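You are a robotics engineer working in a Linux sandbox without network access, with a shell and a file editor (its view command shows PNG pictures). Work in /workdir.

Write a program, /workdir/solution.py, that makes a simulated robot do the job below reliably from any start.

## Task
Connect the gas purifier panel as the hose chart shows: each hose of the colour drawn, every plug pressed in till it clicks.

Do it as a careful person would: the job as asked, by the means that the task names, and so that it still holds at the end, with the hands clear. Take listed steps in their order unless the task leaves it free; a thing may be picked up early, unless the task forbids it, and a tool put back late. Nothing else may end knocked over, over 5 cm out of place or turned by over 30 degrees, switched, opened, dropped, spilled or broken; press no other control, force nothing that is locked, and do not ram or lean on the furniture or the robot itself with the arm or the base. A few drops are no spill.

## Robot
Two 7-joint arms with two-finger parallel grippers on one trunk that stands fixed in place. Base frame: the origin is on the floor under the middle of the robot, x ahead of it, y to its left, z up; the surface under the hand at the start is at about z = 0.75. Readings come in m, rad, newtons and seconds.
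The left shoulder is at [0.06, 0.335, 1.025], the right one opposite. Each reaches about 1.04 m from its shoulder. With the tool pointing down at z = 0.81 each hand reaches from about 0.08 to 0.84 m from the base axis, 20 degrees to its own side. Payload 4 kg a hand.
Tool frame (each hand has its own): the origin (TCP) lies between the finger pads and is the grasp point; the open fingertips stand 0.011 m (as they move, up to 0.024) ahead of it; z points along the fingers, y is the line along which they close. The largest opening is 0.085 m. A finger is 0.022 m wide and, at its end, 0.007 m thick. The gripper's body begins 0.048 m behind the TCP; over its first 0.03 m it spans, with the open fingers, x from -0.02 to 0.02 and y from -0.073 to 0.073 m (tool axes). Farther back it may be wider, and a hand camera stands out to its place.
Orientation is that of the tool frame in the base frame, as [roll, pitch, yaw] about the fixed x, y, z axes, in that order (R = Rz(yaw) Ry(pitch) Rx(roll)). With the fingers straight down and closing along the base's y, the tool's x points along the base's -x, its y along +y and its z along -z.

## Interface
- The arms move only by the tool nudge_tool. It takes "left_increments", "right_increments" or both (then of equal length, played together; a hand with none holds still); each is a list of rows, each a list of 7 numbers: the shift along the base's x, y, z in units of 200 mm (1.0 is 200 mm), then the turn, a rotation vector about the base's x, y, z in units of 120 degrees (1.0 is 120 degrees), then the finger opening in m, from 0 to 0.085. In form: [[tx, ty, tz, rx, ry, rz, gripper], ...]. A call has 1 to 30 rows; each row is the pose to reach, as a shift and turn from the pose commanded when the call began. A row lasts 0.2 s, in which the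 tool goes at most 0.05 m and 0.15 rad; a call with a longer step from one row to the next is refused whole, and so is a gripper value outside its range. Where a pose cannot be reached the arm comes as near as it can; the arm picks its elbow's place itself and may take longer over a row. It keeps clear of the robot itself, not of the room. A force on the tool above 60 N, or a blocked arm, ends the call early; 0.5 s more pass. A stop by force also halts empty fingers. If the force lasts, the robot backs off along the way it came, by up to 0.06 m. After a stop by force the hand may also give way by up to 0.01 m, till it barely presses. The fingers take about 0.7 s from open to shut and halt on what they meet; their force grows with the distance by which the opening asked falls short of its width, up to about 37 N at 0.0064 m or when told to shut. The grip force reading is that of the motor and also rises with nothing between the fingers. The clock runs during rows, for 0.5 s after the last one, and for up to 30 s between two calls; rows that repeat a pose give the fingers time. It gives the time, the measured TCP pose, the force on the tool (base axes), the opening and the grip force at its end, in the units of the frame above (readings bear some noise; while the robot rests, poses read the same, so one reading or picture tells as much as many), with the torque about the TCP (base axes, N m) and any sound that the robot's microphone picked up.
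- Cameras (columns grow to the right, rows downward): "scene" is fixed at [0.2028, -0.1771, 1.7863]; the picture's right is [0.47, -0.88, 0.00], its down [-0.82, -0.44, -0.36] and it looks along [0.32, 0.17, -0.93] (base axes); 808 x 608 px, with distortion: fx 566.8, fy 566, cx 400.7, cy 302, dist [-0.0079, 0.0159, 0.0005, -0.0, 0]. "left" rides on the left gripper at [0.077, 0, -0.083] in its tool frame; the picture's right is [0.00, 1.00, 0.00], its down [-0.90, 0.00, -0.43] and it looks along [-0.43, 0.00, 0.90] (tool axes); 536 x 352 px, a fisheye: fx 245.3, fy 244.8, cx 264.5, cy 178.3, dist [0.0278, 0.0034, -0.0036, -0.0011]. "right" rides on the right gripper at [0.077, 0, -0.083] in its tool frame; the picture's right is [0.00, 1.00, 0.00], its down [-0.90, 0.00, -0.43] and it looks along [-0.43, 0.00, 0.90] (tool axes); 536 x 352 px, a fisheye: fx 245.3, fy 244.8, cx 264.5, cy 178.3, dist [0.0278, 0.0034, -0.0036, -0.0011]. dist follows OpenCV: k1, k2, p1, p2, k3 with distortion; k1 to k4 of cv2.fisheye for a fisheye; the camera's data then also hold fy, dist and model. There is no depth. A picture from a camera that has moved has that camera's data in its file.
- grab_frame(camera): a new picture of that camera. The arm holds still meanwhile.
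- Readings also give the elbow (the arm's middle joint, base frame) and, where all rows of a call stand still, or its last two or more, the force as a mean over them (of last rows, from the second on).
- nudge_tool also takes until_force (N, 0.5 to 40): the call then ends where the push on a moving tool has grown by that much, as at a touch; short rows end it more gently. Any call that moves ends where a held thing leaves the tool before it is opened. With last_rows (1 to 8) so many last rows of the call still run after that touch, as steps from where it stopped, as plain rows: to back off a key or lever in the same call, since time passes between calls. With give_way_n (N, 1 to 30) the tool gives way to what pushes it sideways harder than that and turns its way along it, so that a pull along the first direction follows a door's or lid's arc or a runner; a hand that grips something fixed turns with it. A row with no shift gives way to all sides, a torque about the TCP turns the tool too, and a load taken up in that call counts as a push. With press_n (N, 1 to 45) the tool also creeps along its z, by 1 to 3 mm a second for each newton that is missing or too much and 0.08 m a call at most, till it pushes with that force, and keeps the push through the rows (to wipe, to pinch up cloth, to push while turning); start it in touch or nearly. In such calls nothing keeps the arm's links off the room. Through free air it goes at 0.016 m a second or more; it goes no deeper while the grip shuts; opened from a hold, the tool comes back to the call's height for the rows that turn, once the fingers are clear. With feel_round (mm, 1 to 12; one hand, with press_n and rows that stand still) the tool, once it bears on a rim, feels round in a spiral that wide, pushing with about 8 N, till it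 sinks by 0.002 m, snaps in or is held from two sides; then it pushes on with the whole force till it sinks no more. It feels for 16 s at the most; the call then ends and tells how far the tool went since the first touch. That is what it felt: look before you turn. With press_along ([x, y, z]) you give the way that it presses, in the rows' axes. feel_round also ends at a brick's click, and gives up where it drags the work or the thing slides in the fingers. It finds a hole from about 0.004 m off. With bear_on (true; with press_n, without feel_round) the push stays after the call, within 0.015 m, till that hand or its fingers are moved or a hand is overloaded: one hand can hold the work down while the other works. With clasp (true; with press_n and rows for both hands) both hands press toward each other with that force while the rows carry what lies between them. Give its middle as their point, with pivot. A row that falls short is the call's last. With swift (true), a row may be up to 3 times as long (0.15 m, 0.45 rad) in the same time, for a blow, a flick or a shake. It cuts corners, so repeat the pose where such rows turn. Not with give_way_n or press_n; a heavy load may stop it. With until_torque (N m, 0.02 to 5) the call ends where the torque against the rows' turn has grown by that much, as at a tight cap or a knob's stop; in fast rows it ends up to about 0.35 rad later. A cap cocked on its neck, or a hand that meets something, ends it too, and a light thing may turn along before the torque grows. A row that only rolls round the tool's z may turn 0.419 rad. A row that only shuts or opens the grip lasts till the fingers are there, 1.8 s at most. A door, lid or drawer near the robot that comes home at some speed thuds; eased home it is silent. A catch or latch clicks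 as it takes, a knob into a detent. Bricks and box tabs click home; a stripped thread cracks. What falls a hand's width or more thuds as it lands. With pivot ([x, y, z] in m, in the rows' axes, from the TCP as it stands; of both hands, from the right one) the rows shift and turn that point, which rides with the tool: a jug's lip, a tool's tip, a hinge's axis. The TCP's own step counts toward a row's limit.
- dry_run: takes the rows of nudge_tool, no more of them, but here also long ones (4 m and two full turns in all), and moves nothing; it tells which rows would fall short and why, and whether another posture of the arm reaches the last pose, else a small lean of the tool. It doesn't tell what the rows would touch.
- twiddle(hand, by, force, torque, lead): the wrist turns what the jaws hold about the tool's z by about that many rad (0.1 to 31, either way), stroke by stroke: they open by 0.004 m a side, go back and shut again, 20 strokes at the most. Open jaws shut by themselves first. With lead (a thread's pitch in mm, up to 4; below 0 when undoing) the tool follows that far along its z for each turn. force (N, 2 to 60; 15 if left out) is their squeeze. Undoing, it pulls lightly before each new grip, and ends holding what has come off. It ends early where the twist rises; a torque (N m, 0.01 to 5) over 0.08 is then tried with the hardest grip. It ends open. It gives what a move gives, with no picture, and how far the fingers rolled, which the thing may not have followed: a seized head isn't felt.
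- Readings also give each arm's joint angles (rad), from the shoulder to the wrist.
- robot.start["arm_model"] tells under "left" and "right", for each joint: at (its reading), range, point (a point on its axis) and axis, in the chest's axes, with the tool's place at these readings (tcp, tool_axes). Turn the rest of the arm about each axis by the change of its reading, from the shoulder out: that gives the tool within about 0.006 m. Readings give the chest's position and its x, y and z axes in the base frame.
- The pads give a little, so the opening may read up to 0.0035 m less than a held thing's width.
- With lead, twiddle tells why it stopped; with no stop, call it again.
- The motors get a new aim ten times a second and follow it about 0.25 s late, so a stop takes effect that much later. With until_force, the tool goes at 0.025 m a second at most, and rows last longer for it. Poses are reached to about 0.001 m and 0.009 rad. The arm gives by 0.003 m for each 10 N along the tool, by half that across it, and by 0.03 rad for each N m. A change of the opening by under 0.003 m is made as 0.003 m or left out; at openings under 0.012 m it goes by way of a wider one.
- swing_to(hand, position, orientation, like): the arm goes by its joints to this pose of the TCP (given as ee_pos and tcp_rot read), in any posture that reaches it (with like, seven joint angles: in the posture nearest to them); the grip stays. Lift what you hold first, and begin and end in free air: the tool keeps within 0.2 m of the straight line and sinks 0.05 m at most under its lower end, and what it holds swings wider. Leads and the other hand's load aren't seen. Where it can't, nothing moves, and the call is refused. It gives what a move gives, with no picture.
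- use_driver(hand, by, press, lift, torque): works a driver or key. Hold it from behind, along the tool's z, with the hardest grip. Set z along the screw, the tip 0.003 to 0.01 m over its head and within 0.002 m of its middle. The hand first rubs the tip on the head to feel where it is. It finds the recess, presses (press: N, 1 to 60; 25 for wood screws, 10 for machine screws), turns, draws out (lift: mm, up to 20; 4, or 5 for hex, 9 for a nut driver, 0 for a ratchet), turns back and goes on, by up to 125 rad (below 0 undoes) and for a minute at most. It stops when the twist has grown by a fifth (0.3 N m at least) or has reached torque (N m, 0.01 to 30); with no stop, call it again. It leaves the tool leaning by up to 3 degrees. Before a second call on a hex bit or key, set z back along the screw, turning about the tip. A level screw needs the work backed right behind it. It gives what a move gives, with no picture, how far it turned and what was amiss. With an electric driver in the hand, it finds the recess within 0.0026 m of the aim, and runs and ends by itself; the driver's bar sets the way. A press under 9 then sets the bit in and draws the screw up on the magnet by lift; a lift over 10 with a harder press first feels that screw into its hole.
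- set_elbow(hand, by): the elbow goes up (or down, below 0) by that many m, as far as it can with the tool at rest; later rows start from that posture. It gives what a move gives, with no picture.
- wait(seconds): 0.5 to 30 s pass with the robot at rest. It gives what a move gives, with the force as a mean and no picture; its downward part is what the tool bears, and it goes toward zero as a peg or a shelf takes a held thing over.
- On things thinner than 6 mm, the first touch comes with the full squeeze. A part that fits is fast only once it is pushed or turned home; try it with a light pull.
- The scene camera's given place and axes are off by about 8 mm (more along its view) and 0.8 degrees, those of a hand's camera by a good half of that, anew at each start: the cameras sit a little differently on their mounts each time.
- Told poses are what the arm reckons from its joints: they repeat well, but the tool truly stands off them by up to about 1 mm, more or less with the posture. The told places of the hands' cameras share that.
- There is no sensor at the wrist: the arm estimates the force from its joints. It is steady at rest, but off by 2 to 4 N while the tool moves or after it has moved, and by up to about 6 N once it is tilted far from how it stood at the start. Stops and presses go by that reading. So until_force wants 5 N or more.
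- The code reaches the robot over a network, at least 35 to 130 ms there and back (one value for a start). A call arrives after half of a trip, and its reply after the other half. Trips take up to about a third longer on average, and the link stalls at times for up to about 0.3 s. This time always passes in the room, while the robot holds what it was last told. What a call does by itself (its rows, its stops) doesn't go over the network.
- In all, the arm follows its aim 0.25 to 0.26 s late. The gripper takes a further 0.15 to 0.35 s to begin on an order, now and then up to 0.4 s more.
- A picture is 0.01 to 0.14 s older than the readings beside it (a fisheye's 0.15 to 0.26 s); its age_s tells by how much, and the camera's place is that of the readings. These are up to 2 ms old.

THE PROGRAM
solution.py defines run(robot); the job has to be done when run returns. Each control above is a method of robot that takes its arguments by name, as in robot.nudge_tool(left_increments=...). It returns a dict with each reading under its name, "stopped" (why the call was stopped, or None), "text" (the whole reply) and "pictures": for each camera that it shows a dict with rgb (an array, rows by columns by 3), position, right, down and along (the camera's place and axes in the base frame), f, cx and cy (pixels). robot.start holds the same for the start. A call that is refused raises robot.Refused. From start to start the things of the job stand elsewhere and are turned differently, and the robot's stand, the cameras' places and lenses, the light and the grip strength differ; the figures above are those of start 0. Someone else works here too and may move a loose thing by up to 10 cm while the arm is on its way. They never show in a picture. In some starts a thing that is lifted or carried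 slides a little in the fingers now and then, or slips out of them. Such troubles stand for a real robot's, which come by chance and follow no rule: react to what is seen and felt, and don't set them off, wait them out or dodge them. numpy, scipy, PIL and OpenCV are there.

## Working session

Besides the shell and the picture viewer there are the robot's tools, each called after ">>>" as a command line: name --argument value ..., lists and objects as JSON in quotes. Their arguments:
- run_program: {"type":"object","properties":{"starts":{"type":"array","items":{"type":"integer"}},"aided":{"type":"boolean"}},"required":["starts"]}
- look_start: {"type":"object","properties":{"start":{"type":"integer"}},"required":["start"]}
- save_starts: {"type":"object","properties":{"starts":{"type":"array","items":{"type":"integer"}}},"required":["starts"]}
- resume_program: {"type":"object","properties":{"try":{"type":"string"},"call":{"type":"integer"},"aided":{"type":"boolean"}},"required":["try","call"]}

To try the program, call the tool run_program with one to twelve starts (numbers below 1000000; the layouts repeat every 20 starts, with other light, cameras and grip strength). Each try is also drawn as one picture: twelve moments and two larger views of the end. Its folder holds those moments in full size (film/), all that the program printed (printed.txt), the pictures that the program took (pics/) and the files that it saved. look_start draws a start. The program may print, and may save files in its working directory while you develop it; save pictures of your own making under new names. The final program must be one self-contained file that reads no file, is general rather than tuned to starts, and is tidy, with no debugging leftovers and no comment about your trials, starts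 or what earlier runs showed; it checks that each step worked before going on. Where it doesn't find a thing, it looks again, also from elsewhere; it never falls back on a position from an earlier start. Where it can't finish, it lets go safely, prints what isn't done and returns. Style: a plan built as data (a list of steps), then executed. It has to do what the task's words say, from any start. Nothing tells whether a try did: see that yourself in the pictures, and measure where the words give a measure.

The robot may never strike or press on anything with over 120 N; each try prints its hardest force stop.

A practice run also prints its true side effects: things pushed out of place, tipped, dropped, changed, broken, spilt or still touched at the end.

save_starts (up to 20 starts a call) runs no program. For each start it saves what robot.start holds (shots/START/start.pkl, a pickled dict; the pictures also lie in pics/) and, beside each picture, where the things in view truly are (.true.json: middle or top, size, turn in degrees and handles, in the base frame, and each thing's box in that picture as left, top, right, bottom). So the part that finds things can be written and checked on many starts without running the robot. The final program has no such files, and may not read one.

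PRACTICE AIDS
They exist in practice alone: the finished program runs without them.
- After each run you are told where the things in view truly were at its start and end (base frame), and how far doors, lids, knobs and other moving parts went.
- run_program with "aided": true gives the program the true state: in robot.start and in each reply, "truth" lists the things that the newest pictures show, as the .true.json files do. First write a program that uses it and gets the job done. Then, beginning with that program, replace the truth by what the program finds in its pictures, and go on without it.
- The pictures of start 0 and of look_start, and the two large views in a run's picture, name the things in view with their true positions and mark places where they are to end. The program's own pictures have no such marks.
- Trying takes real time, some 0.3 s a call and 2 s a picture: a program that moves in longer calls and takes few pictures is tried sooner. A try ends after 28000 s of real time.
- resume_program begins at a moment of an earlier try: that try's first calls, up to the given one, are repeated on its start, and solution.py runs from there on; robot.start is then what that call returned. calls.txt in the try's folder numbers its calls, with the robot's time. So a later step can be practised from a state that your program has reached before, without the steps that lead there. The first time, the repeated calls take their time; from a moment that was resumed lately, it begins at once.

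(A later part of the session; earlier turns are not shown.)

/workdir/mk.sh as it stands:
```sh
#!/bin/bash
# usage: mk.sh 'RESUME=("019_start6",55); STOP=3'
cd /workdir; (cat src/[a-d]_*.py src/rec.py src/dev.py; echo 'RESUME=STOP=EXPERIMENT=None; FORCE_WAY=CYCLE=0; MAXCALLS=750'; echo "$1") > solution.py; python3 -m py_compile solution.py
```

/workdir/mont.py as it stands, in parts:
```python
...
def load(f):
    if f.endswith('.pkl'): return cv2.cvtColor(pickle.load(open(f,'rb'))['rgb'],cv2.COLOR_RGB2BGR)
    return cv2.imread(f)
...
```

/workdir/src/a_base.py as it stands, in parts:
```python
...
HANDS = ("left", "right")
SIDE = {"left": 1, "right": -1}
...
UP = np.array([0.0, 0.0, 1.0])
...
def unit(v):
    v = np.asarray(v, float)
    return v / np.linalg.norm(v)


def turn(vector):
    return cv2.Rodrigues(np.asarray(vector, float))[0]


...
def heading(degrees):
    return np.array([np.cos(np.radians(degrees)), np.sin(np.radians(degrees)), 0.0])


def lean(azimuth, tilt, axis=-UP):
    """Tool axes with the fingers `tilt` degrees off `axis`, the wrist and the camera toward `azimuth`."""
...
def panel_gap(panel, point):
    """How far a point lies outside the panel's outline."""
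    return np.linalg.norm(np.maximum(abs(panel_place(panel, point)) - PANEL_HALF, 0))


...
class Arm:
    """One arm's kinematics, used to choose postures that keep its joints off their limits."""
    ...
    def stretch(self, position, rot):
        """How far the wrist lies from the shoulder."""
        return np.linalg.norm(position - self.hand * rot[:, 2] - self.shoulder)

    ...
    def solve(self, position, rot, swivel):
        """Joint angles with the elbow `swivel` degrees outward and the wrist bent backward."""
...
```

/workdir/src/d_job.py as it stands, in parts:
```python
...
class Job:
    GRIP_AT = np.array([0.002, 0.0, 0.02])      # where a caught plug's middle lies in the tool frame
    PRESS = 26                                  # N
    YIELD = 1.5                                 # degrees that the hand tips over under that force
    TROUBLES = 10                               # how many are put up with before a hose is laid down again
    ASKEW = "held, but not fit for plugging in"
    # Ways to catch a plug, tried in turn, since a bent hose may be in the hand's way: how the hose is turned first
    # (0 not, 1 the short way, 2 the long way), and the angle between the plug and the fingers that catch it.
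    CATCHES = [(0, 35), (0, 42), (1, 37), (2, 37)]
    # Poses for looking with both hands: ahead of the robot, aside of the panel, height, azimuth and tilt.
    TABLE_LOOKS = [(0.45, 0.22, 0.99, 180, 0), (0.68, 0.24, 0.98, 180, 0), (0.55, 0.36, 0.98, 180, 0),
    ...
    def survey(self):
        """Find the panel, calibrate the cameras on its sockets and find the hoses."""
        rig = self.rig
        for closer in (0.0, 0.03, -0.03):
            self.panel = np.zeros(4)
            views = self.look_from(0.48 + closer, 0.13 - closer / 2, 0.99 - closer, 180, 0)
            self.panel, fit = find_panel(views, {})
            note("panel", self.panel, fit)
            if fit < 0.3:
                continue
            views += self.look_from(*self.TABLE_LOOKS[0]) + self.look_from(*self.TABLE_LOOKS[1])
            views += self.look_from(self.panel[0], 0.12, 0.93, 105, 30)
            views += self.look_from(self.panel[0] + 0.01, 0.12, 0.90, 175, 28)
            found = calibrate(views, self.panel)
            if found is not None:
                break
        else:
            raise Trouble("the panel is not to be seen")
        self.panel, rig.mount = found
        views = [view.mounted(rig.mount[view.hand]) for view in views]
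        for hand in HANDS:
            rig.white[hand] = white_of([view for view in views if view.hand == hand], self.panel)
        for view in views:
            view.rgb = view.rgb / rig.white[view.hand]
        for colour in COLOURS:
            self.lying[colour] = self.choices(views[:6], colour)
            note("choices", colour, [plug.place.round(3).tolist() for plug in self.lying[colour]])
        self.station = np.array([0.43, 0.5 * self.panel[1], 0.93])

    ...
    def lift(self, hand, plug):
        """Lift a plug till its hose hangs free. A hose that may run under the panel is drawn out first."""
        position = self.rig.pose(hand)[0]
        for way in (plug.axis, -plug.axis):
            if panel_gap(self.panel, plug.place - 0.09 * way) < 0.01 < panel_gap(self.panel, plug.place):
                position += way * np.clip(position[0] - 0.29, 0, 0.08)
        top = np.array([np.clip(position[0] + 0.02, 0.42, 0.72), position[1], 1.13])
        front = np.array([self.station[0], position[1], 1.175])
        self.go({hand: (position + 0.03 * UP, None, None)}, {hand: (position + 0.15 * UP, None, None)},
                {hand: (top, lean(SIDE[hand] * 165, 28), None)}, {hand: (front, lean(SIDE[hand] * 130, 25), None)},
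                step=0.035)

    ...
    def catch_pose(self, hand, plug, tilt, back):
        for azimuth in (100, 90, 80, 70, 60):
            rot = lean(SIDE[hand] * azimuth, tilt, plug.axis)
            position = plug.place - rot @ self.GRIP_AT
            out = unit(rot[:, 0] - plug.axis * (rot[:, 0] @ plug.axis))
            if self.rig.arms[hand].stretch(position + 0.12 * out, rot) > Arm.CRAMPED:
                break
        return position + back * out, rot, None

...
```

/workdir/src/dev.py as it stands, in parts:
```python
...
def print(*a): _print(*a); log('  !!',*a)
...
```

```bash
cd /workdir && cat pv.py; grep -n "grab_frame" runs/026_start56/trace.txt | awk '{print $2,$(NF-1)}' | tr -d '[' | awk '$1>436 && $1<666' | tr '\n' ' ' | sed 's/ left/l/g; s/ right/r/g'; echo; awk '/checkpoint 437/,/checkpoint 462/' runs/026_start56/trace.txt | cut -c1-260
```

```text
from off import *
def pic(run,i):
    lg=LG.setdefault(run,None) or loadlog('runs/'+run); LG[run]=lg
    n,k,r=lg[i]; return r['pictures'][k['camera']]['rgb']
LG={}
if __name__=='__main__':
    ims=[]
    for a in sys.argv[2:]:
        run,idx=a.split(':')
        ims+=[np.clip(pic(run,int(i))*1.25,0,255) for i in idx.split(',')]
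    tile(ims,int(sys.argv[1]))
439l 441l 448r 449l 451r 458l 465l 466r 469r 471r 472l 474r 475l 476r 483r 484l 487l 489l 490r 492l 493r 494l 497l 499l 506r 507l 509r 516r 524r 525l 528r 529l 532r 533l 536r 537l 540r 541l 544r 545l 548l 553r 554l 557r 558l 561r 562l 565l 567l 568r 570l 571r 572l 579l 580r 583l 584r 587r 594l 595r 598l 599r 602r 608l 609r 612l 613r 616r 618r 619l 621r 622l 623r 626r 628r 635l 637l 644l 645r 647l 648r 650l 651r 653r 659l 660r 662l 663r 665r 
== checkpoint 437 step 10 {'left': 'along', 'right': 'along'} 8 [[-0.7, 0.8, -1.9, 1.7, -2.4, -1.2, -0.1], [-0.6, 0.9, -1.6, 2.0, -2.2, -0.7, -0.1]]
      [438 nudge_tool t=696.4 real=926(+4.6) l:[0.48, -0.106, 0.942] w=0.0149 F=[-0.5, -0.5, -0.6] r:[0.489, -0.266, 0.959] w=0.0149 F=[-0.2, 0.9, -0.8]  ]
      [439 grab_frame t= real=927(+1.0) left ]
      [440 nudge_tool t=698.2 real=930(+2.8) l:[0.479, -0.106, 0.846] w=0.0149 F=[1.5, 0.7, 0.5] r:[0.489, -0.265, 0.88] w=0.0149 F=[0.7, 0.1, 2.4]  ]
      [441 grab_frame t= real=931(+0.9) left ]
  ## slide [0.489, -0.106, 0.828] tilt 1.7 None inhand [1.8, -0.0, 20.2] 35.2  slide -0.5 far 5.2 match 0.98
      [442 nudge_tool t=699.0 real=932(+1.2) l:[0.48, -0.105, 0.834] w=0.0149 F=[2.3, -0.7, 0.3]  ]
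      [443 nudge_tool t=702.8 real=940(+7.6) l:[0.479, -0.106, 0.82] w=0.0149 F=[1.1, -1.4, -0.9] ['the left tool went since the first touch: [-0.0009, -0.0005, -0.0095]', 'heard: snap', 'stopped in row 5 (left hand): it sank and bears again, or is held from t
  ## pressed 12.6 snap
      [444 nudge_tool t=704.0 real=942(+2.0) l:[0.479, -0.109, 0.82] w=0.0285 F=[2.4, -5.0, -1.1]  ]
      [445 nudge_tool t=705.7 real=944(+1.8) l:[0.419, -0.108, 0.889] w=0.0285 F=[1.9, -0.3, -0.7]  ]
      [446 nudge_tool t=707.0 real=945(+1.2) l:[0.398, -0.005, 0.98] w=0.0285 F=[0.2, -0.1, 1.2]  ]
== checkpoint 446 step 10 {'left': None, 'right': 'along'} 9 [[0.7, 0.4, -0.5, 1.9, -2.1, -1.0, -1.9], [-1.1, 1.3, -1.6, 2.0, -2.1, -0.9, 0.4]]
      [447 nudge_tool t=708.6 real=948(+3.0) r:[0.452, -0.19, 0.902] w=0.0149 F=[-0.4, -0.9, 1.8]  ]
      [448 grab_frame t= real=949(+1.2) right ]
      [449 grab_frame t= real=950(+0.7) left ]
  ## follow [ 0.508      -0.026       0.79        0.06981317] 0.68859106 [ 0.50810982 -0.02583283  0.79        0.07110841] [ 0.50875971 -0.02530649  0.78938342  0.07505597]
      [450 nudge_tool t=710.5 real=953(+2.7) r:[0.452, -0.19, 0.846] w=0.0149 F=[1.0, -0.1, 2.9]  ]
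      [451 grab_frame t= real=954(+0.8) right ]
  ## slide [0.454, -0.179, 0.828] tilt 2.0 None inhand [1.2, 0.0, 20.2] 36.9  slide 0.4 far 1.0 match 0.90
      [452 nudge_tool t=711.3 real=955(+1.7) r:[0.452, -0.189, 0.834] w=0.0149 F=[0.3, -1.4, 1.7]  ]
      [453 nudge_tool t=716.6 real=965(+9.6) r:[0.452, -0.194, 0.818] w=0.0149 F=[-0.8, 0.9, 1.9] ['the right tool went since the first touch: [-0.0001, -0.0039, -0.0127]', 'heard: snap', 'stopped in row 5 (right hand): it sank and bears again, or is held from
  ## pressed 13.6 snap
      [454 nudge_tool t=717.7 real=966(+1.4) r:[0.452, -0.194, 0.818] w=0.0285 F=[-1.4, 1.3, 1.3]  ]
      [455 nudge_tool t=719.4 real=967(+1.2) r:[0.441, -0.253, 0.888] w=0.0285 F=[1.0, 0.9, 0.4]  ]
      [456 nudge_tool t=720.8 real=968(+0.9) r:[0.372, -0.293, 0.977] w=0.0285 F=[0.7, -0.8, -0.1]  ]
==== step 11 connect ['blue', 'DUST OUT', 'FLAME']
==== step 12 connect ['red', 'CARBON OUT', 'FUEL']
== checkpoint 456 step 12 {'left': None, 'right': None} 10 [[0.7, 0.4, -0.5, 1.9, -2.1, -1.0, -1.9], [-1.4, 1.2, -1.9, 2.1, -2.4, -1.1, 0.6]]
      [457 nudge_tool t=724.2 real=970(+1.9) l:[0.591, 0.272, 0.865] w=0.0505 F=[0.9, -1.8, -0.4] r:[0.441, -0.246, 1.02] w=0.0505 F=[-1.4, -0.8, 1.1]  ]
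      [458 grab_frame t= real=971(+0.8) left ]
  ## lying [0.59, 0.271, 0.757] tilt 90.0 [1.0]  ERR [3.5, 1.3, -0.6] ang 0.8 truetilt 90
      [459 nudge_tool t=725.7 real=972(+1.0) l:[0.59, 0.271, 0.81] w=0.0236 F=[0.6, -0.8, -0.3]  ]
      [460 nudge_tool t=727.6 real=973(+1.1) l:[0.591, 0.271, 0.776] w=0.0236 F=[0.8, -1.4, 0.4]  ]
      [461 nudge_tool t=728.8 real=974(+1.0) l:[0.591, 0.272, 0.776] w=0.0149 F=[1.4, -1.7, 0.1]  ]
      [462 nudge_tool t=732.8 real=980(+5.6) l:[0.43, 0.272, 1.175] w=0.0149 F=[-0.5, -0.2, -0.5]  ]
== checkpoint 462 step 12 {'left': 'askew', 'right': None} 10 [[-1.4, 0.6, -2.0, 1.6, -2.7, -1.4, 0.3], [-1.1, 0.5, -1.7, 2.0, -2.6, -0.9, -0.2]]
```

```bash
cd /workdir && python3 pv.py 3 026_start56:448,449,451,497,499,506,507,509,644,645,651,653
```

```text
(no output)
```

View /workdir/v/m.png

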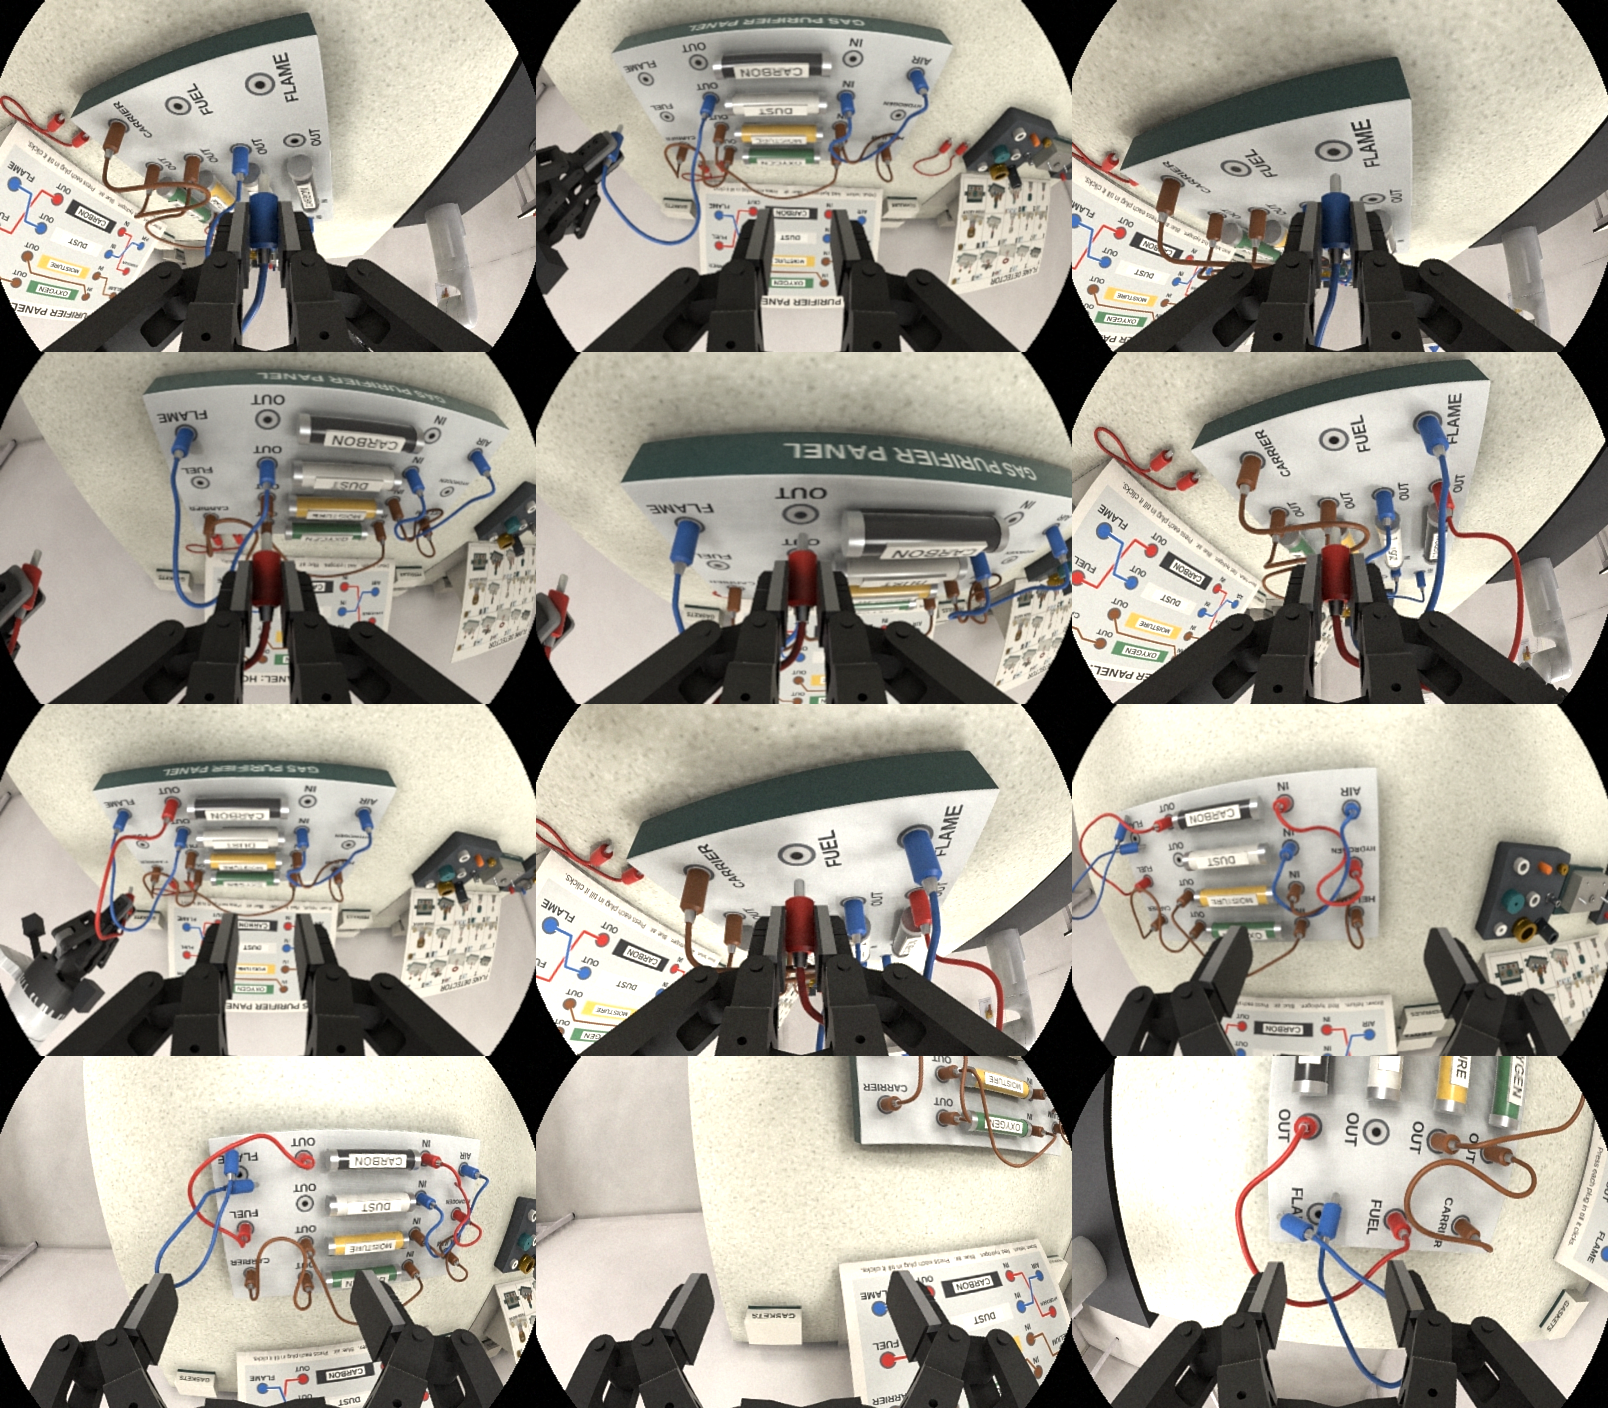

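```bash
cd /workdir && awk '/\[508 nudge/,/\[526 /' runs/026_start56/trace.txt | cut -c1-300; python3 pv.py 3 026_start56:516,524,525,528,529,532
```

```text
      [508 nudge_tool t=790.4 real=1089(+3.9) r:[0.518, -0.183, 0.846] w=0.0143 F=[0.2, -0.4, 1.8]  ]
      [509 grab_frame t= real=1090(+1.1) right ]
  ## slide [0.52, -0.174, 0.828] tilt 1.4 None inhand [2.0, -0.0, 19.9] 35.1 ERR [-1.2, -2.2, -1.9] ang 1.5 truetilt 2 slide -0.0 far 2.1 match 0.90
      [510 nudge_tool t=791.1 real=1092(+2.2) r:[0.519, -0.184, 0.834] w=0.0143 F=[-0.2, 0.2, 0.8]  ]
      [511 nudge_tool t=796.5 real=1107(+14.5) r:[0.518, -0.187, 0.819] w=0.0143 F=[0.5, -0.8, 1.9] ['the right tool went since the first touch: [-0.0006, -0.0034, -0.0123]', 'heard: snap', 'stopped in row 5 (right hand): it sank and bears again, or is held from two sides; the commanded pose is now 
  ## pressed 13.3 snap
      [512 nudge_tool t=797.6 real=1109(+2.5) r:[0.518, -0.187, 0.819] w=0.0285 F=[0.4, -0.5, 1.3]  ]
      [513 nudge_tool t=799.5 real=1112(+2.6) r:[0.507, -0.247, 0.889] w=0.0285 F=[-0.7, 1.1, -1.3]  ]
      [514 nudge_tool t=800.9 real=1113(+1.2) r:[0.437, -0.287, 0.978] w=0.0285 F=[1.1, 0.3, 0.4]  ]
==== step 13 connect ['red', 'CARBON OUT', 'FUEL']
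==== step 14 connect ['red', 'HYDROGEN', 'CARBON IN']
== checkpoint 514 step 14 {'left': None, 'right': None} 12 [[1.2, 0.3, -0.1, 1.9, -2.3, -1.0, -1.9], [-1.2, 1.2, -1.8, 1.9, -2.4, -1.1, 0.6]]
      [515 nudge_tool t=806.3 real=1118(+4.5) l:[0.44, 0.195, 1.02] w=0.0505 F=[-0.2, -1.6, 0.1] r:[0.705, -0.176, 0.865] w=0.0505 F=[0.5, 0.1, 1.0]  ]
      [516 grab_frame t= real=1119(+1.0) right ]
  ## lying [0.705, -0.176, 0.757] tilt 90.0 [1.0]  ERR [2.1, 2.1, 0.5] ang 0.1 truetilt 90
      [517 nudge_tool t=807.9 real=1120(+1.0) r:[0.706, -0.176, 0.811] w=0.0232 F=[1.3, -0.5, 2.1]  ]
      [518 nudge_tool t=810.0 real=1121(+1.2) r:[0.705, -0.176, 0.776] w=0.0232 F=[2.9, -0.7, 2.4]  ]
      [519 nudge_tool t=811.3 real=1122(+1.2) r:[0.705, -0.176, 0.776] w=0.0149 F=[2.9, -0.7, 2.7]  ]
      [520 nudge_tool t=813.6 real=1127(+4.5) r:[0.77, -0.162, 0.801] w=0.0149 F=[-1.3, -0.7, 0.4] ['right hand out of reach, approached as far as the arm can: row 3 (row 3: joint 4 at its end (1 is at the shoulder); short by 0.013 m and 0.0 rad)'] ]
      [521 nudge_tool t=817.8 real=1134(+7.3) r:[0.43, -0.158, 1.176] w=0.0149 F=[1.3, -1.7, 0.3]  ]
== checkpoint 521 step 14 {'left': None, 'right': 'askew'} 12 [[-0.9, 0.6, -1.7, 2.0, -2.4, -1.0, -0.6], [-0.9, 0.6, -2.0, 1.6, -2.6, -1.3, -0.1]]
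      [522 nudge_tool t=820.7 real=1139(+5.2) l:[0.56, 0.022, 0.98] w=0.0505 F=[-1.1, 0.1, 0.1] r:[0.405, -0.082, 1.174] w=0.0149 F=[1.1, -1.3, 0.1]  ]
      [523 wait t=826.8 real=1145(+5.5)  ]
      [524 grab_frame t= real=1146(+0.9) right ]
      [525 grab_frame t= real=1146(+0.8) left ]
      [526 nudge_tool t=828.1 real=1148(+1.4) l:[0.56, 0.022, 0.98] w=0.0505 F=[-1.1, 0.0, -0.8] r:[0.37, -0.049, 1.153] w=0.0149 F=[1.0, 0.4, 2.8]  ]
```

View /workdir/v/m.png

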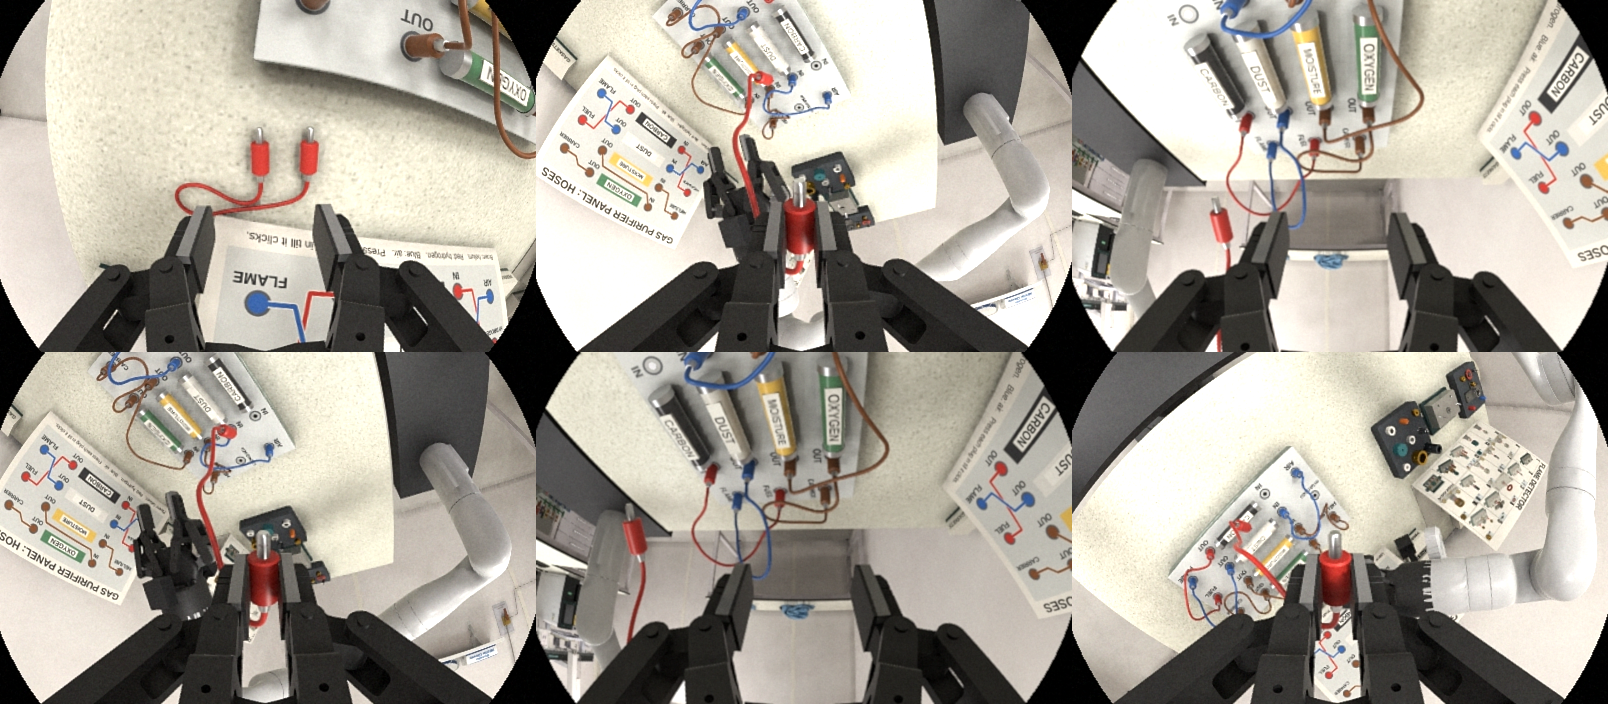

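```bash
cd /workdir && awk '/checkpoint 573/,/\[600 /' runs/026_start56/trace.txt | cut -c1-330; python3 pv.py 3 026_start56:562,572,579,580,583,584,587,594,595
```

```text
== checkpoint 573 step 14 {'left': 'along', 'right': 'askew'} 12 [[-0.5, 1.0, -1.6, 2.0, -2.1, -0.8, -0.2], [-0.7, 1.0, -2.1, 1.8, -2.2, -1.4, -0.2]]
      [574 nudge_tool t=919.5 real=1270(+3.1) l:[0.412, 0.035, 1.145] w=0.0149 F=[0.3, -1.4, 0.8] r:[0.43, -0.103, 0.99] w=0.0149 F=[-1.1, -0.4, 1.4]  ]
      [575 nudge_tool t=920.8 real=1272(+2.5) r:[0.43, -0.103, 0.99] w=0.0505 F=[-0.7, -0.7, 1.4]  ]
      [576 nudge_tool t=922.5 real=1275(+2.7) r:[0.42, -0.173, 1.01] w=0.0505 F=[-0.1, 0.0, 1.2]  ]
== checkpoint 576 step 14 {'left': 'along', 'right': None} 12 [[-0.5, 0.7, -1.9, 1.6, -2.4, -1.3, -0.2], [-0.8, 1.2, -2.1, 2.0, -2.1, -1.3, -0.1]]
      [577 nudge_tool t=925.2 real=1279(+3.9) l:[0.413, 0.035, 1.145] w=0.0149 F=[1.4, -1.7, 0.3] r:[0.56, -0.048, 0.98] w=0.0505 F=[-0.8, 0.9, 1.1]  ]
      [578 wait t=931.2 real=1283(+4.5)  ]
      [579 grab_frame t= real=1284(+0.8) left ]
      [580 grab_frame t= real=1285(+0.7) right ]
  ## hanging0 [0.457, 0.016, 0.941] tilt 25.3 [0.64, 1.0]  ERR [-3.6, 1.4, -2.5] ang 19.3 truetilt 21
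      [581 nudge_tool t=935.0 real=1290(+5.3) l:[0.475, 0.009, 1.145] w=0.0149 F=[1.0, -0.9, 1.8] r:[0.56, -0.048, 0.98] w=0.0505 F=[1.2, -0.3, 1.3]  ]
      [582 wait t=941.0 real=1295(+4.9)  ]
      [583 grab_frame t= real=1296(+0.9) left ]
      [584 grab_frame t= real=1297(+0.8) right ]
  ## hanging [0.459, -0.04, 0.932] tilt 31.5 [0.67, 1.0]  ERR [-0.8, -3.9, -0.1] ang 32.4 truetilt 23
      [585 nudge_tool t=943.6 real=1301(+3.8) r:[0.425, -0.161, 0.899] w=0.0505 F=[0.7, -0.2, 0.9]  ]
      [586 nudge_tool t=944.9 real=1304(+3.4) r:[0.447, -0.096, 0.926] w=0.0505 F=[-0.7, -1.2, -1.5]  ]
      [587 grab_frame t= real=1305(+0.9) right ]
  ## hanging2 [0.456, -0.037, 0.931] tilt 23.3 [0.33, 1.0, 1.0]  ERR [-3.3, -1.2, -1.1] ang 29.2 truetilt 23
      [588 nudge_tool t=947.1 real=1310(+5.0) r:[0.448, -0.073, 0.916] w=0.0505 F=[-1.2, -5.1, -4.6] ['stops so far: 1', 'stopped in row 5 (right hand): the arm was blocked; the commanded pose is now the measured one'] ]
      [589 nudge_tool t=949.0 real=1315(+4.7) r:[0.429, -0.159, 0.909] w=0.0505 F=[-0.8, 1.8, 1.8] ['stops so far: 1'] ]
  !! HYDROGEN to CARBON IN: a hand did not get to its place (stopped in row 5 (right hand): the arm was blocked; the commanded pose is now the measured one)
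      [590 nudge_tool t=950.1 real=1317(+2.2) r:[0.423, -0.17, 0.98] w=0.0505 F=[0.0, 1.4, -0.1] ['stops so far: 1'] ]
== checkpoint 590 step 14 {'left': 'along', 'right': None} 12 [[-0.2, 0.9, -2.0, 1.4, -2.1, -1.5, 1.2], [-0.9, 1.6, -2.1, 2.0, -2.1, -1.2, 0.1]]
  ## untwist right [-0.909, 1.639, -2.096, 2.018, -2.122, -1.183, 0.12]
      [591 nudge_tool t=952.3 real=1319(+1.8) r:[0.44, -0.245, 1.02] w=0.0505 F=[-1.7, -0.2, 0.5] ['stops so far: 1'] ]
      [592 nudge_tool t=956.4 real=1324(+4.8) l:[0.413, 0.036, 1.145] w=0.0149 F=[0.2, -0.8, -2.0] r:[0.559, -0.048, 0.98] w=0.0505 F=[0.5, 0.7, 2.4] ['stops so far: 1'] ]
      [593 wait t=962.4 real=1328(+3.8) ['stops so far: 1'] ]
      [594 grab_frame t= real=1329(+0.9) left ]
      [595 grab_frame t= real=1329(+0.8) right ]
  ## hanging0 [0.45, 0.011, 0.938] tilt 32.0 [0.67, 1.0]  ERR [-4.5, 0.6, -3.2] ang 18.7 truetilt 23
      [596 nudge_tool t=966.4 real=1335(+5.2) l:[0.478, 0.003, 1.145] w=0.0149 F=[1.6, 0.4, -0.1] r:[0.56, -0.048, 0.981] w=0.0505 F=[0.6, -0.5, 1.2] ['stops so far: 1'] ]
      [597 wait t=972.4 real=1340(+4.8) ['stops so far: 1'] ]
      [598 grab_frame t= real=1341(+1.4) left ]
      [599 grab_frame t= real=1342(+0.9) right ]
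  ## hanging [0.457, -0.041, 0.928] tilt 30.8 [0.71, 1.0]  ERR [-0.6, -3.4, -1.3] ang 31.6 truetilt 23
      [600 nudge_tool t=974.9 real=1346(+3.8) r:[0.421, -0.163, 0.89] w=0.0505 F=[0.4, 1.7, 2.4] ['stops so far: 1'] ]
```

View /workdir/v/m.png

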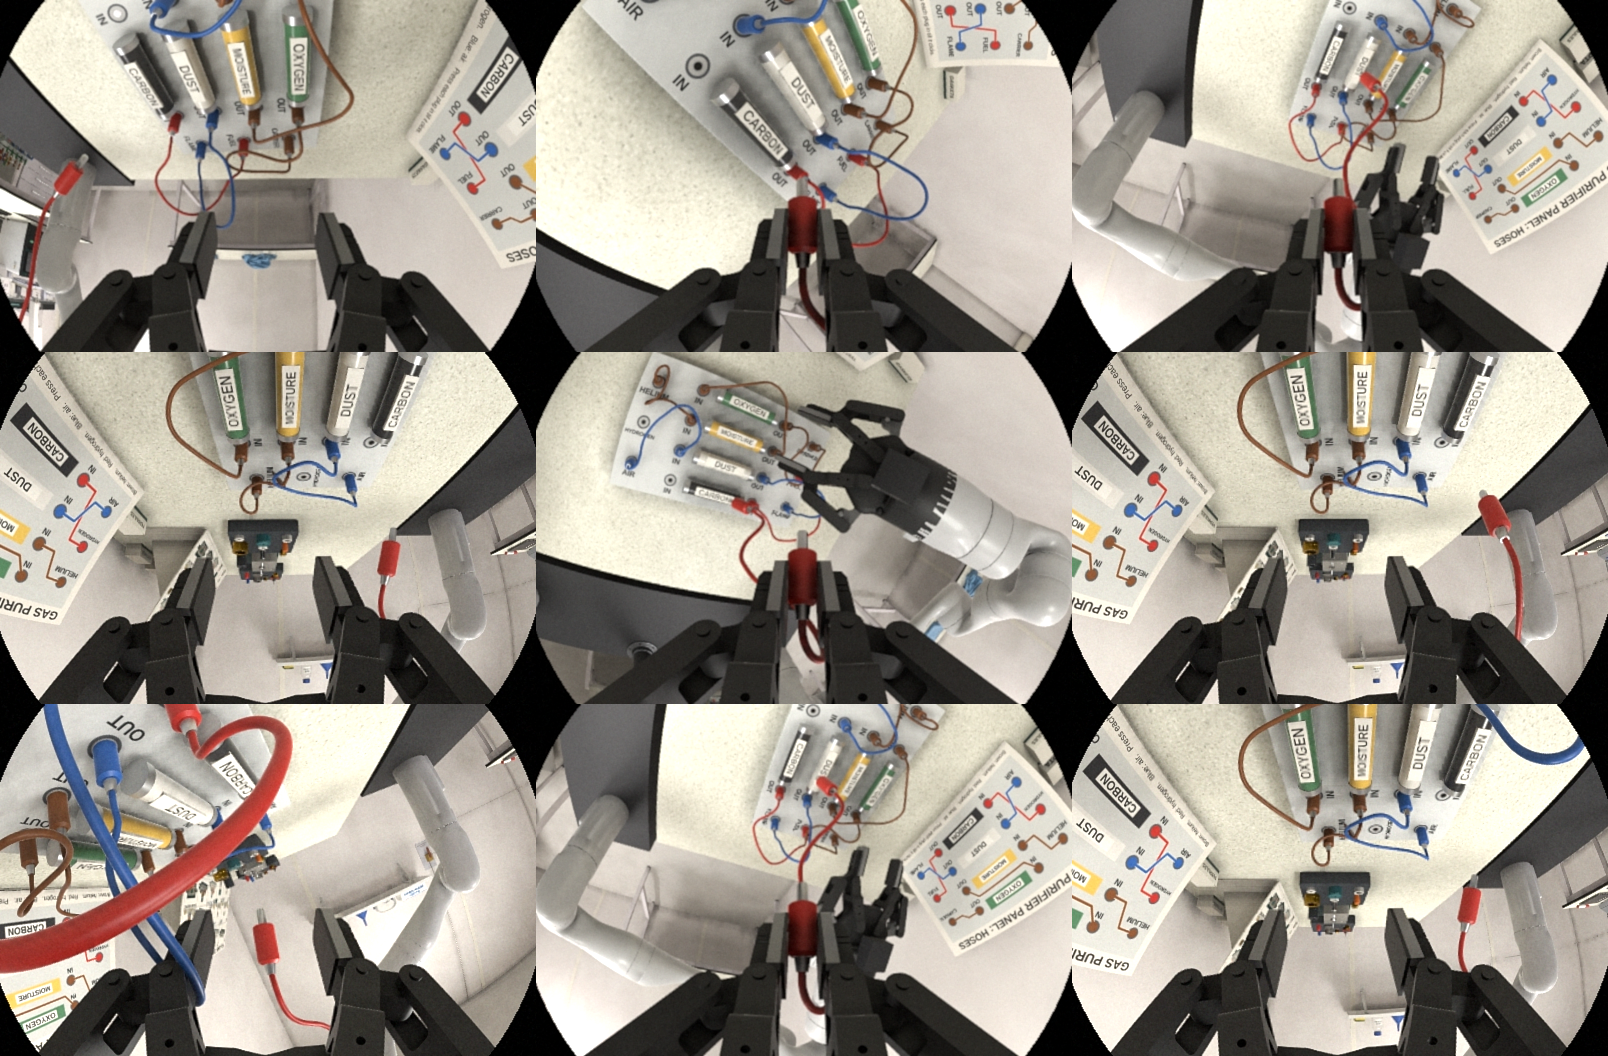

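```bash
cd /workdir && cat off.py | head -40; cat > t_hi.py <<'E'
from off import *
import pickle
st=pickle.load(open('shots/0/start.pkl','rb'))
arms={h:Arm(h,st) for h in HANDS}
print(arms['left'].range.round(2).tolist())
for z in (0.93,0.98,1.02):
  for y in (-0.04,0.06):
    S=np.array([0.43,y,z])
    for h in ('left',):
        sd=SIDE[h]; out=[]
        for roll in (0,1.7,-1.7):
            p=S+0.074*heading(sd*110+np.degrees(roll))+0.245*UP; R=lean(sd*115,28)@turn(-UP*roll)
            j=arms[h].solve(p,R,60); out.append(f'{None if j is None else j.round(1).tolist()} s={arms[h].stretch(p,R):.2f}')
        print(z,y,'hold',*out[:2])
        for tilt in (20,35,65):
            R=lean(sd*100,tilt); p=S+[0,sd*0.12,0.016]
            j=arms[h].solve(p,R,60); print('      catch',tilt,None if j is None else j.round(1).tolist(),f's={arms[h].stretch(p,R):.2f}')
E
python3 t_hi.py
```

```text
import pickle,glob,sys,os,time,importlib
import numpy as np,cv2
np.set_printoptions(precision=4,suppress=True,linewidth=200)
G={}
for f in sorted(glob.glob('/workdir/src/[a-d]_*.py')): exec(compile(open(f).read(),f,'exec'),G)
globals().update({k:v for k,v in G.items() if not k.startswith('__')})
def loadlog(f):
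    if os.path.isdir(f): f+='/log.pkl'
    o=[]
    with open(f,'rb') as h:
        while True:
            try: o.append(pickle.load(h))
            except (EOFError,pickle.UnpicklingError): return o
def save(f,rgb): cv2.imwrite(f,cv2.cvtColor(np.clip(rgb,0,255).astype(np.uint8),cv2.COLOR_RGB2BGR))
def survey(s):
    f=glob.glob(f'/workdir/runs/01[67]_start{s}')[0]; lg=loadlog(f)
    v0=[View(lg[0][2]['pictures'][h],h) for h in HANDS]
    vs=[View(r['pictures'][k['camera']],k['camera']) for n,k,r in lg if n=='grab_frame']
    c=f+'/cal.pkl'
    if not os.path.exists(c): pickle.dump(calibrate(vs,find_panel(v0,{})[0]),open(c,'wb'))
    panel,mount=pickle.load(open(c,'rb'))[:2]
    vs=[v.mounted(mount[v.hand]) for v in vs]
    for h in HANDS:
        w=white_of([v for v in vs if v.hand==h],panel)
        for v in vs:
            if v.hand==h: v.rgb=(v.rgb/w).astype(np.float32)
    return vs,panel
def tile(ims,cols,f='/workdir/v/m.png'):
    ims=list(ims)
    while len(ims)%cols: ims.append(ims[0]*0)
    save(f,np.vstack([np.hstack(ims[i:i+cols]) for i in range(0,len(ims),cols)]))
SS=[0,1,2,3,4,5,7,8,9,10,11,12,13,14,15,16]

import json
def truth0(s):
    T={}
    for f in glob.glob(f'/workdir/shots/{s}/pics/*.true.json'):
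        for t in json.load(open(f))['things']:
            if 'plug' in t['name']: T[tuple(t['centre'])]=t
    return list(T.values())
[[-3.05, 3.05], [-2.2, 2.2], [-3.05, 3.05], [0.03, 2.53], [-3.05, 3.05], [-2.04, 2.04], [-3.05, 3.05]]
0.93 -0.04 hold [-0.5, 0.6, -1.9, 1.5, -2.4, -1.3, -0.2] s=0.54 [-0.1, 0.6, -1.8, 1.4, -2.3, -1.4, -2.1] s=0.56
      catch 20 [-0.5, 0.9, -1.5, 1.9, -2.3, -1.0, 0.1] s=0.44
      catch 35 [-0.7, 0.9, -1.5, 2.0, -2.3, -0.7, 0.2] s=0.39
      catch 65 [-0.9, 1.1, -1.3, 2.2, 2.5, -0.2, 2.0] s=0.33
0.93 0.06 hold [-0.9, 0.6, -2.0, 1.6, -2.6, -1.3, 0.1] s=0.52 [-0.5, 0.6, -2.0, 1.6, -2.4, -1.3, -2.0] s=0.52
      catch 20 [-0.8, 0.9, -1.6, 2.0, -2.4, -1.0, 0.3] s=0.41
      catch 35 [-1.0, 0.9, -1.5, 2.1, -2.5, -0.7, 0.6] s=0.38
      catch 65 [-1.1, 1.1, -1.3, 2.2, 2.9, -0.5, 1.8] s=0.35
0.98 -0.04 hold [-0.4, 0.6, -1.9, 1.3, -2.5, -1.5, -0.1] s=0.58 [-0.0, 0.6, -1.8, 1.2, -2.3, -1.5, -2.0] s=0.60
      catch 20 [-0.5, 0.8, -1.6, 1.8, -2.4, -1.1, 0.1] s=0.46
      catch 35 [-0.7, 0.8, -1.6, 1.9, -2.5, -0.8, 0.3] s=0.42
      catch 65 [-0.9, 1.0, -1.4, 2.2, 2.8, -0.2, 1.7] s=0.34
0.98 0.06 hold [-0.9, 0.6, -2.0, 1.4, -2.7, -1.5, 0.1] s=0.56 [-0.5, 0.6, -2.0, 1.4, -2.5, -1.5, -1.9] s=0.56
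      catch 20 [-0.8, 0.8, -1.7, 1.9, -2.5, -1.1, 0.4] s=0.44
      catch 35 [-1.0, 0.8, -1.6, 2.0, -2.7, -0.8, 0.7] s=0.41
      catch 65 [-1.2, 1.0, -1.4, 2.1, 2.9, -0.5, 1.7] s=0.36
1.02 -0.04 hold [-0.4, 0.5, -1.9, 1.2, -2.5, -1.6, -0.1] s=0.61 [0.1, 0.6, -1.7, 1.1, -2.4, -1.6, -2.0] s=0.63
      catch 20 [-0.5, 0.8, -1.7, 1.7, -2.4, -1.2, 0.2] s=0.49
      catch 35 [-0.7, 0.8, -1.7, 1.9, -2.5, -0.9, 0.4] s=0.44
      catch 65 [-1.0, 0.9, -1.5, 2.2, 2.9, -0.3, 1.5] s=0.35
1.02 0.06 hold [-0.8, 0.5, -2.0, 1.3, -2.7, -1.6, 0.2] s=0.59 [-0.4, 0.5, -2.0, 1.3, -2.5, -1.6, -1.9] s=0.60
      catch 20 [-0.8, 0.8, -1.7, 1.8, -2.5, -1.2, 0.4] s=0.47
      catch 35 [-1.0, 0.8, -1.7, 1.9, -2.7, -0.9, 0.7] s=0.43
      catch 65 [-1.2, 1.0, -1.5, 2.1, 2.9, -0.6, 1.6] s=0.37
```

```bash
cd /workdir && python3 - <<'E'
p='src/d_job.py'; s=open(p).read()
def rep(a,b):
    global s
    assert s.count(a)==1,(a,s.count(a)); s=s.replace(a,b)
rep("self.station = np.array([0.43, 0.5 * self.panel[1], 0.93])","self.station = np.array([0.43, 0.5 * self.panel[1], self.CATCH_HEIGHT])")
rep('''    PRESS = 26  ''','''    CATCH_HEIGHT = 0.985                        # well above the arches of hoses that are plugged in
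    PRESS = 26  ''')
rep('''        for way in (plug.axis, -plug.axis):
            if panel_gap(self.panel, plug.place - 0.09 * way) < 0.01 < panel_gap(self.panel, plug.place):
                position += way * np.clip(position[0] - 0.29, 0, 0.08)
        top = np.array([np.clip(position[0] + 0.02, 0.42, 0.72), position[1], 1.13])
        front = np.array([self.station[0], position[1], 1.175])
''','''        way = plug.axis * -np.sign(plug.axis[0])
        if panel_gap(self.panel, plug.place - 0.09 * way) < 0.01 < panel_gap(self.panel, plug.place):
            position += way * np.clip(position[0] - 0.29, 0, 0.08)
        top = np.array([np.clip(position[0] + 0.02, 0.42, 0.72), position[1], 1.15])
        front = np.array([self.station[0], position[1], self.station[2] + 0.245])
''')
rep('''            out = unit(rot[:, 0] - plug.axis * (rot[:, 0] @ plug.axis))
            if self.rig''','''            out = unit(rot[:, 0] - plug.axis * (rot[:, 0] @ plug.axis))
            out[2] = max(out[2], -0.1)
            if self.rig''')
open(p,'w').write(s)
E
./mk.sh ''
```

```text
(no output)
```

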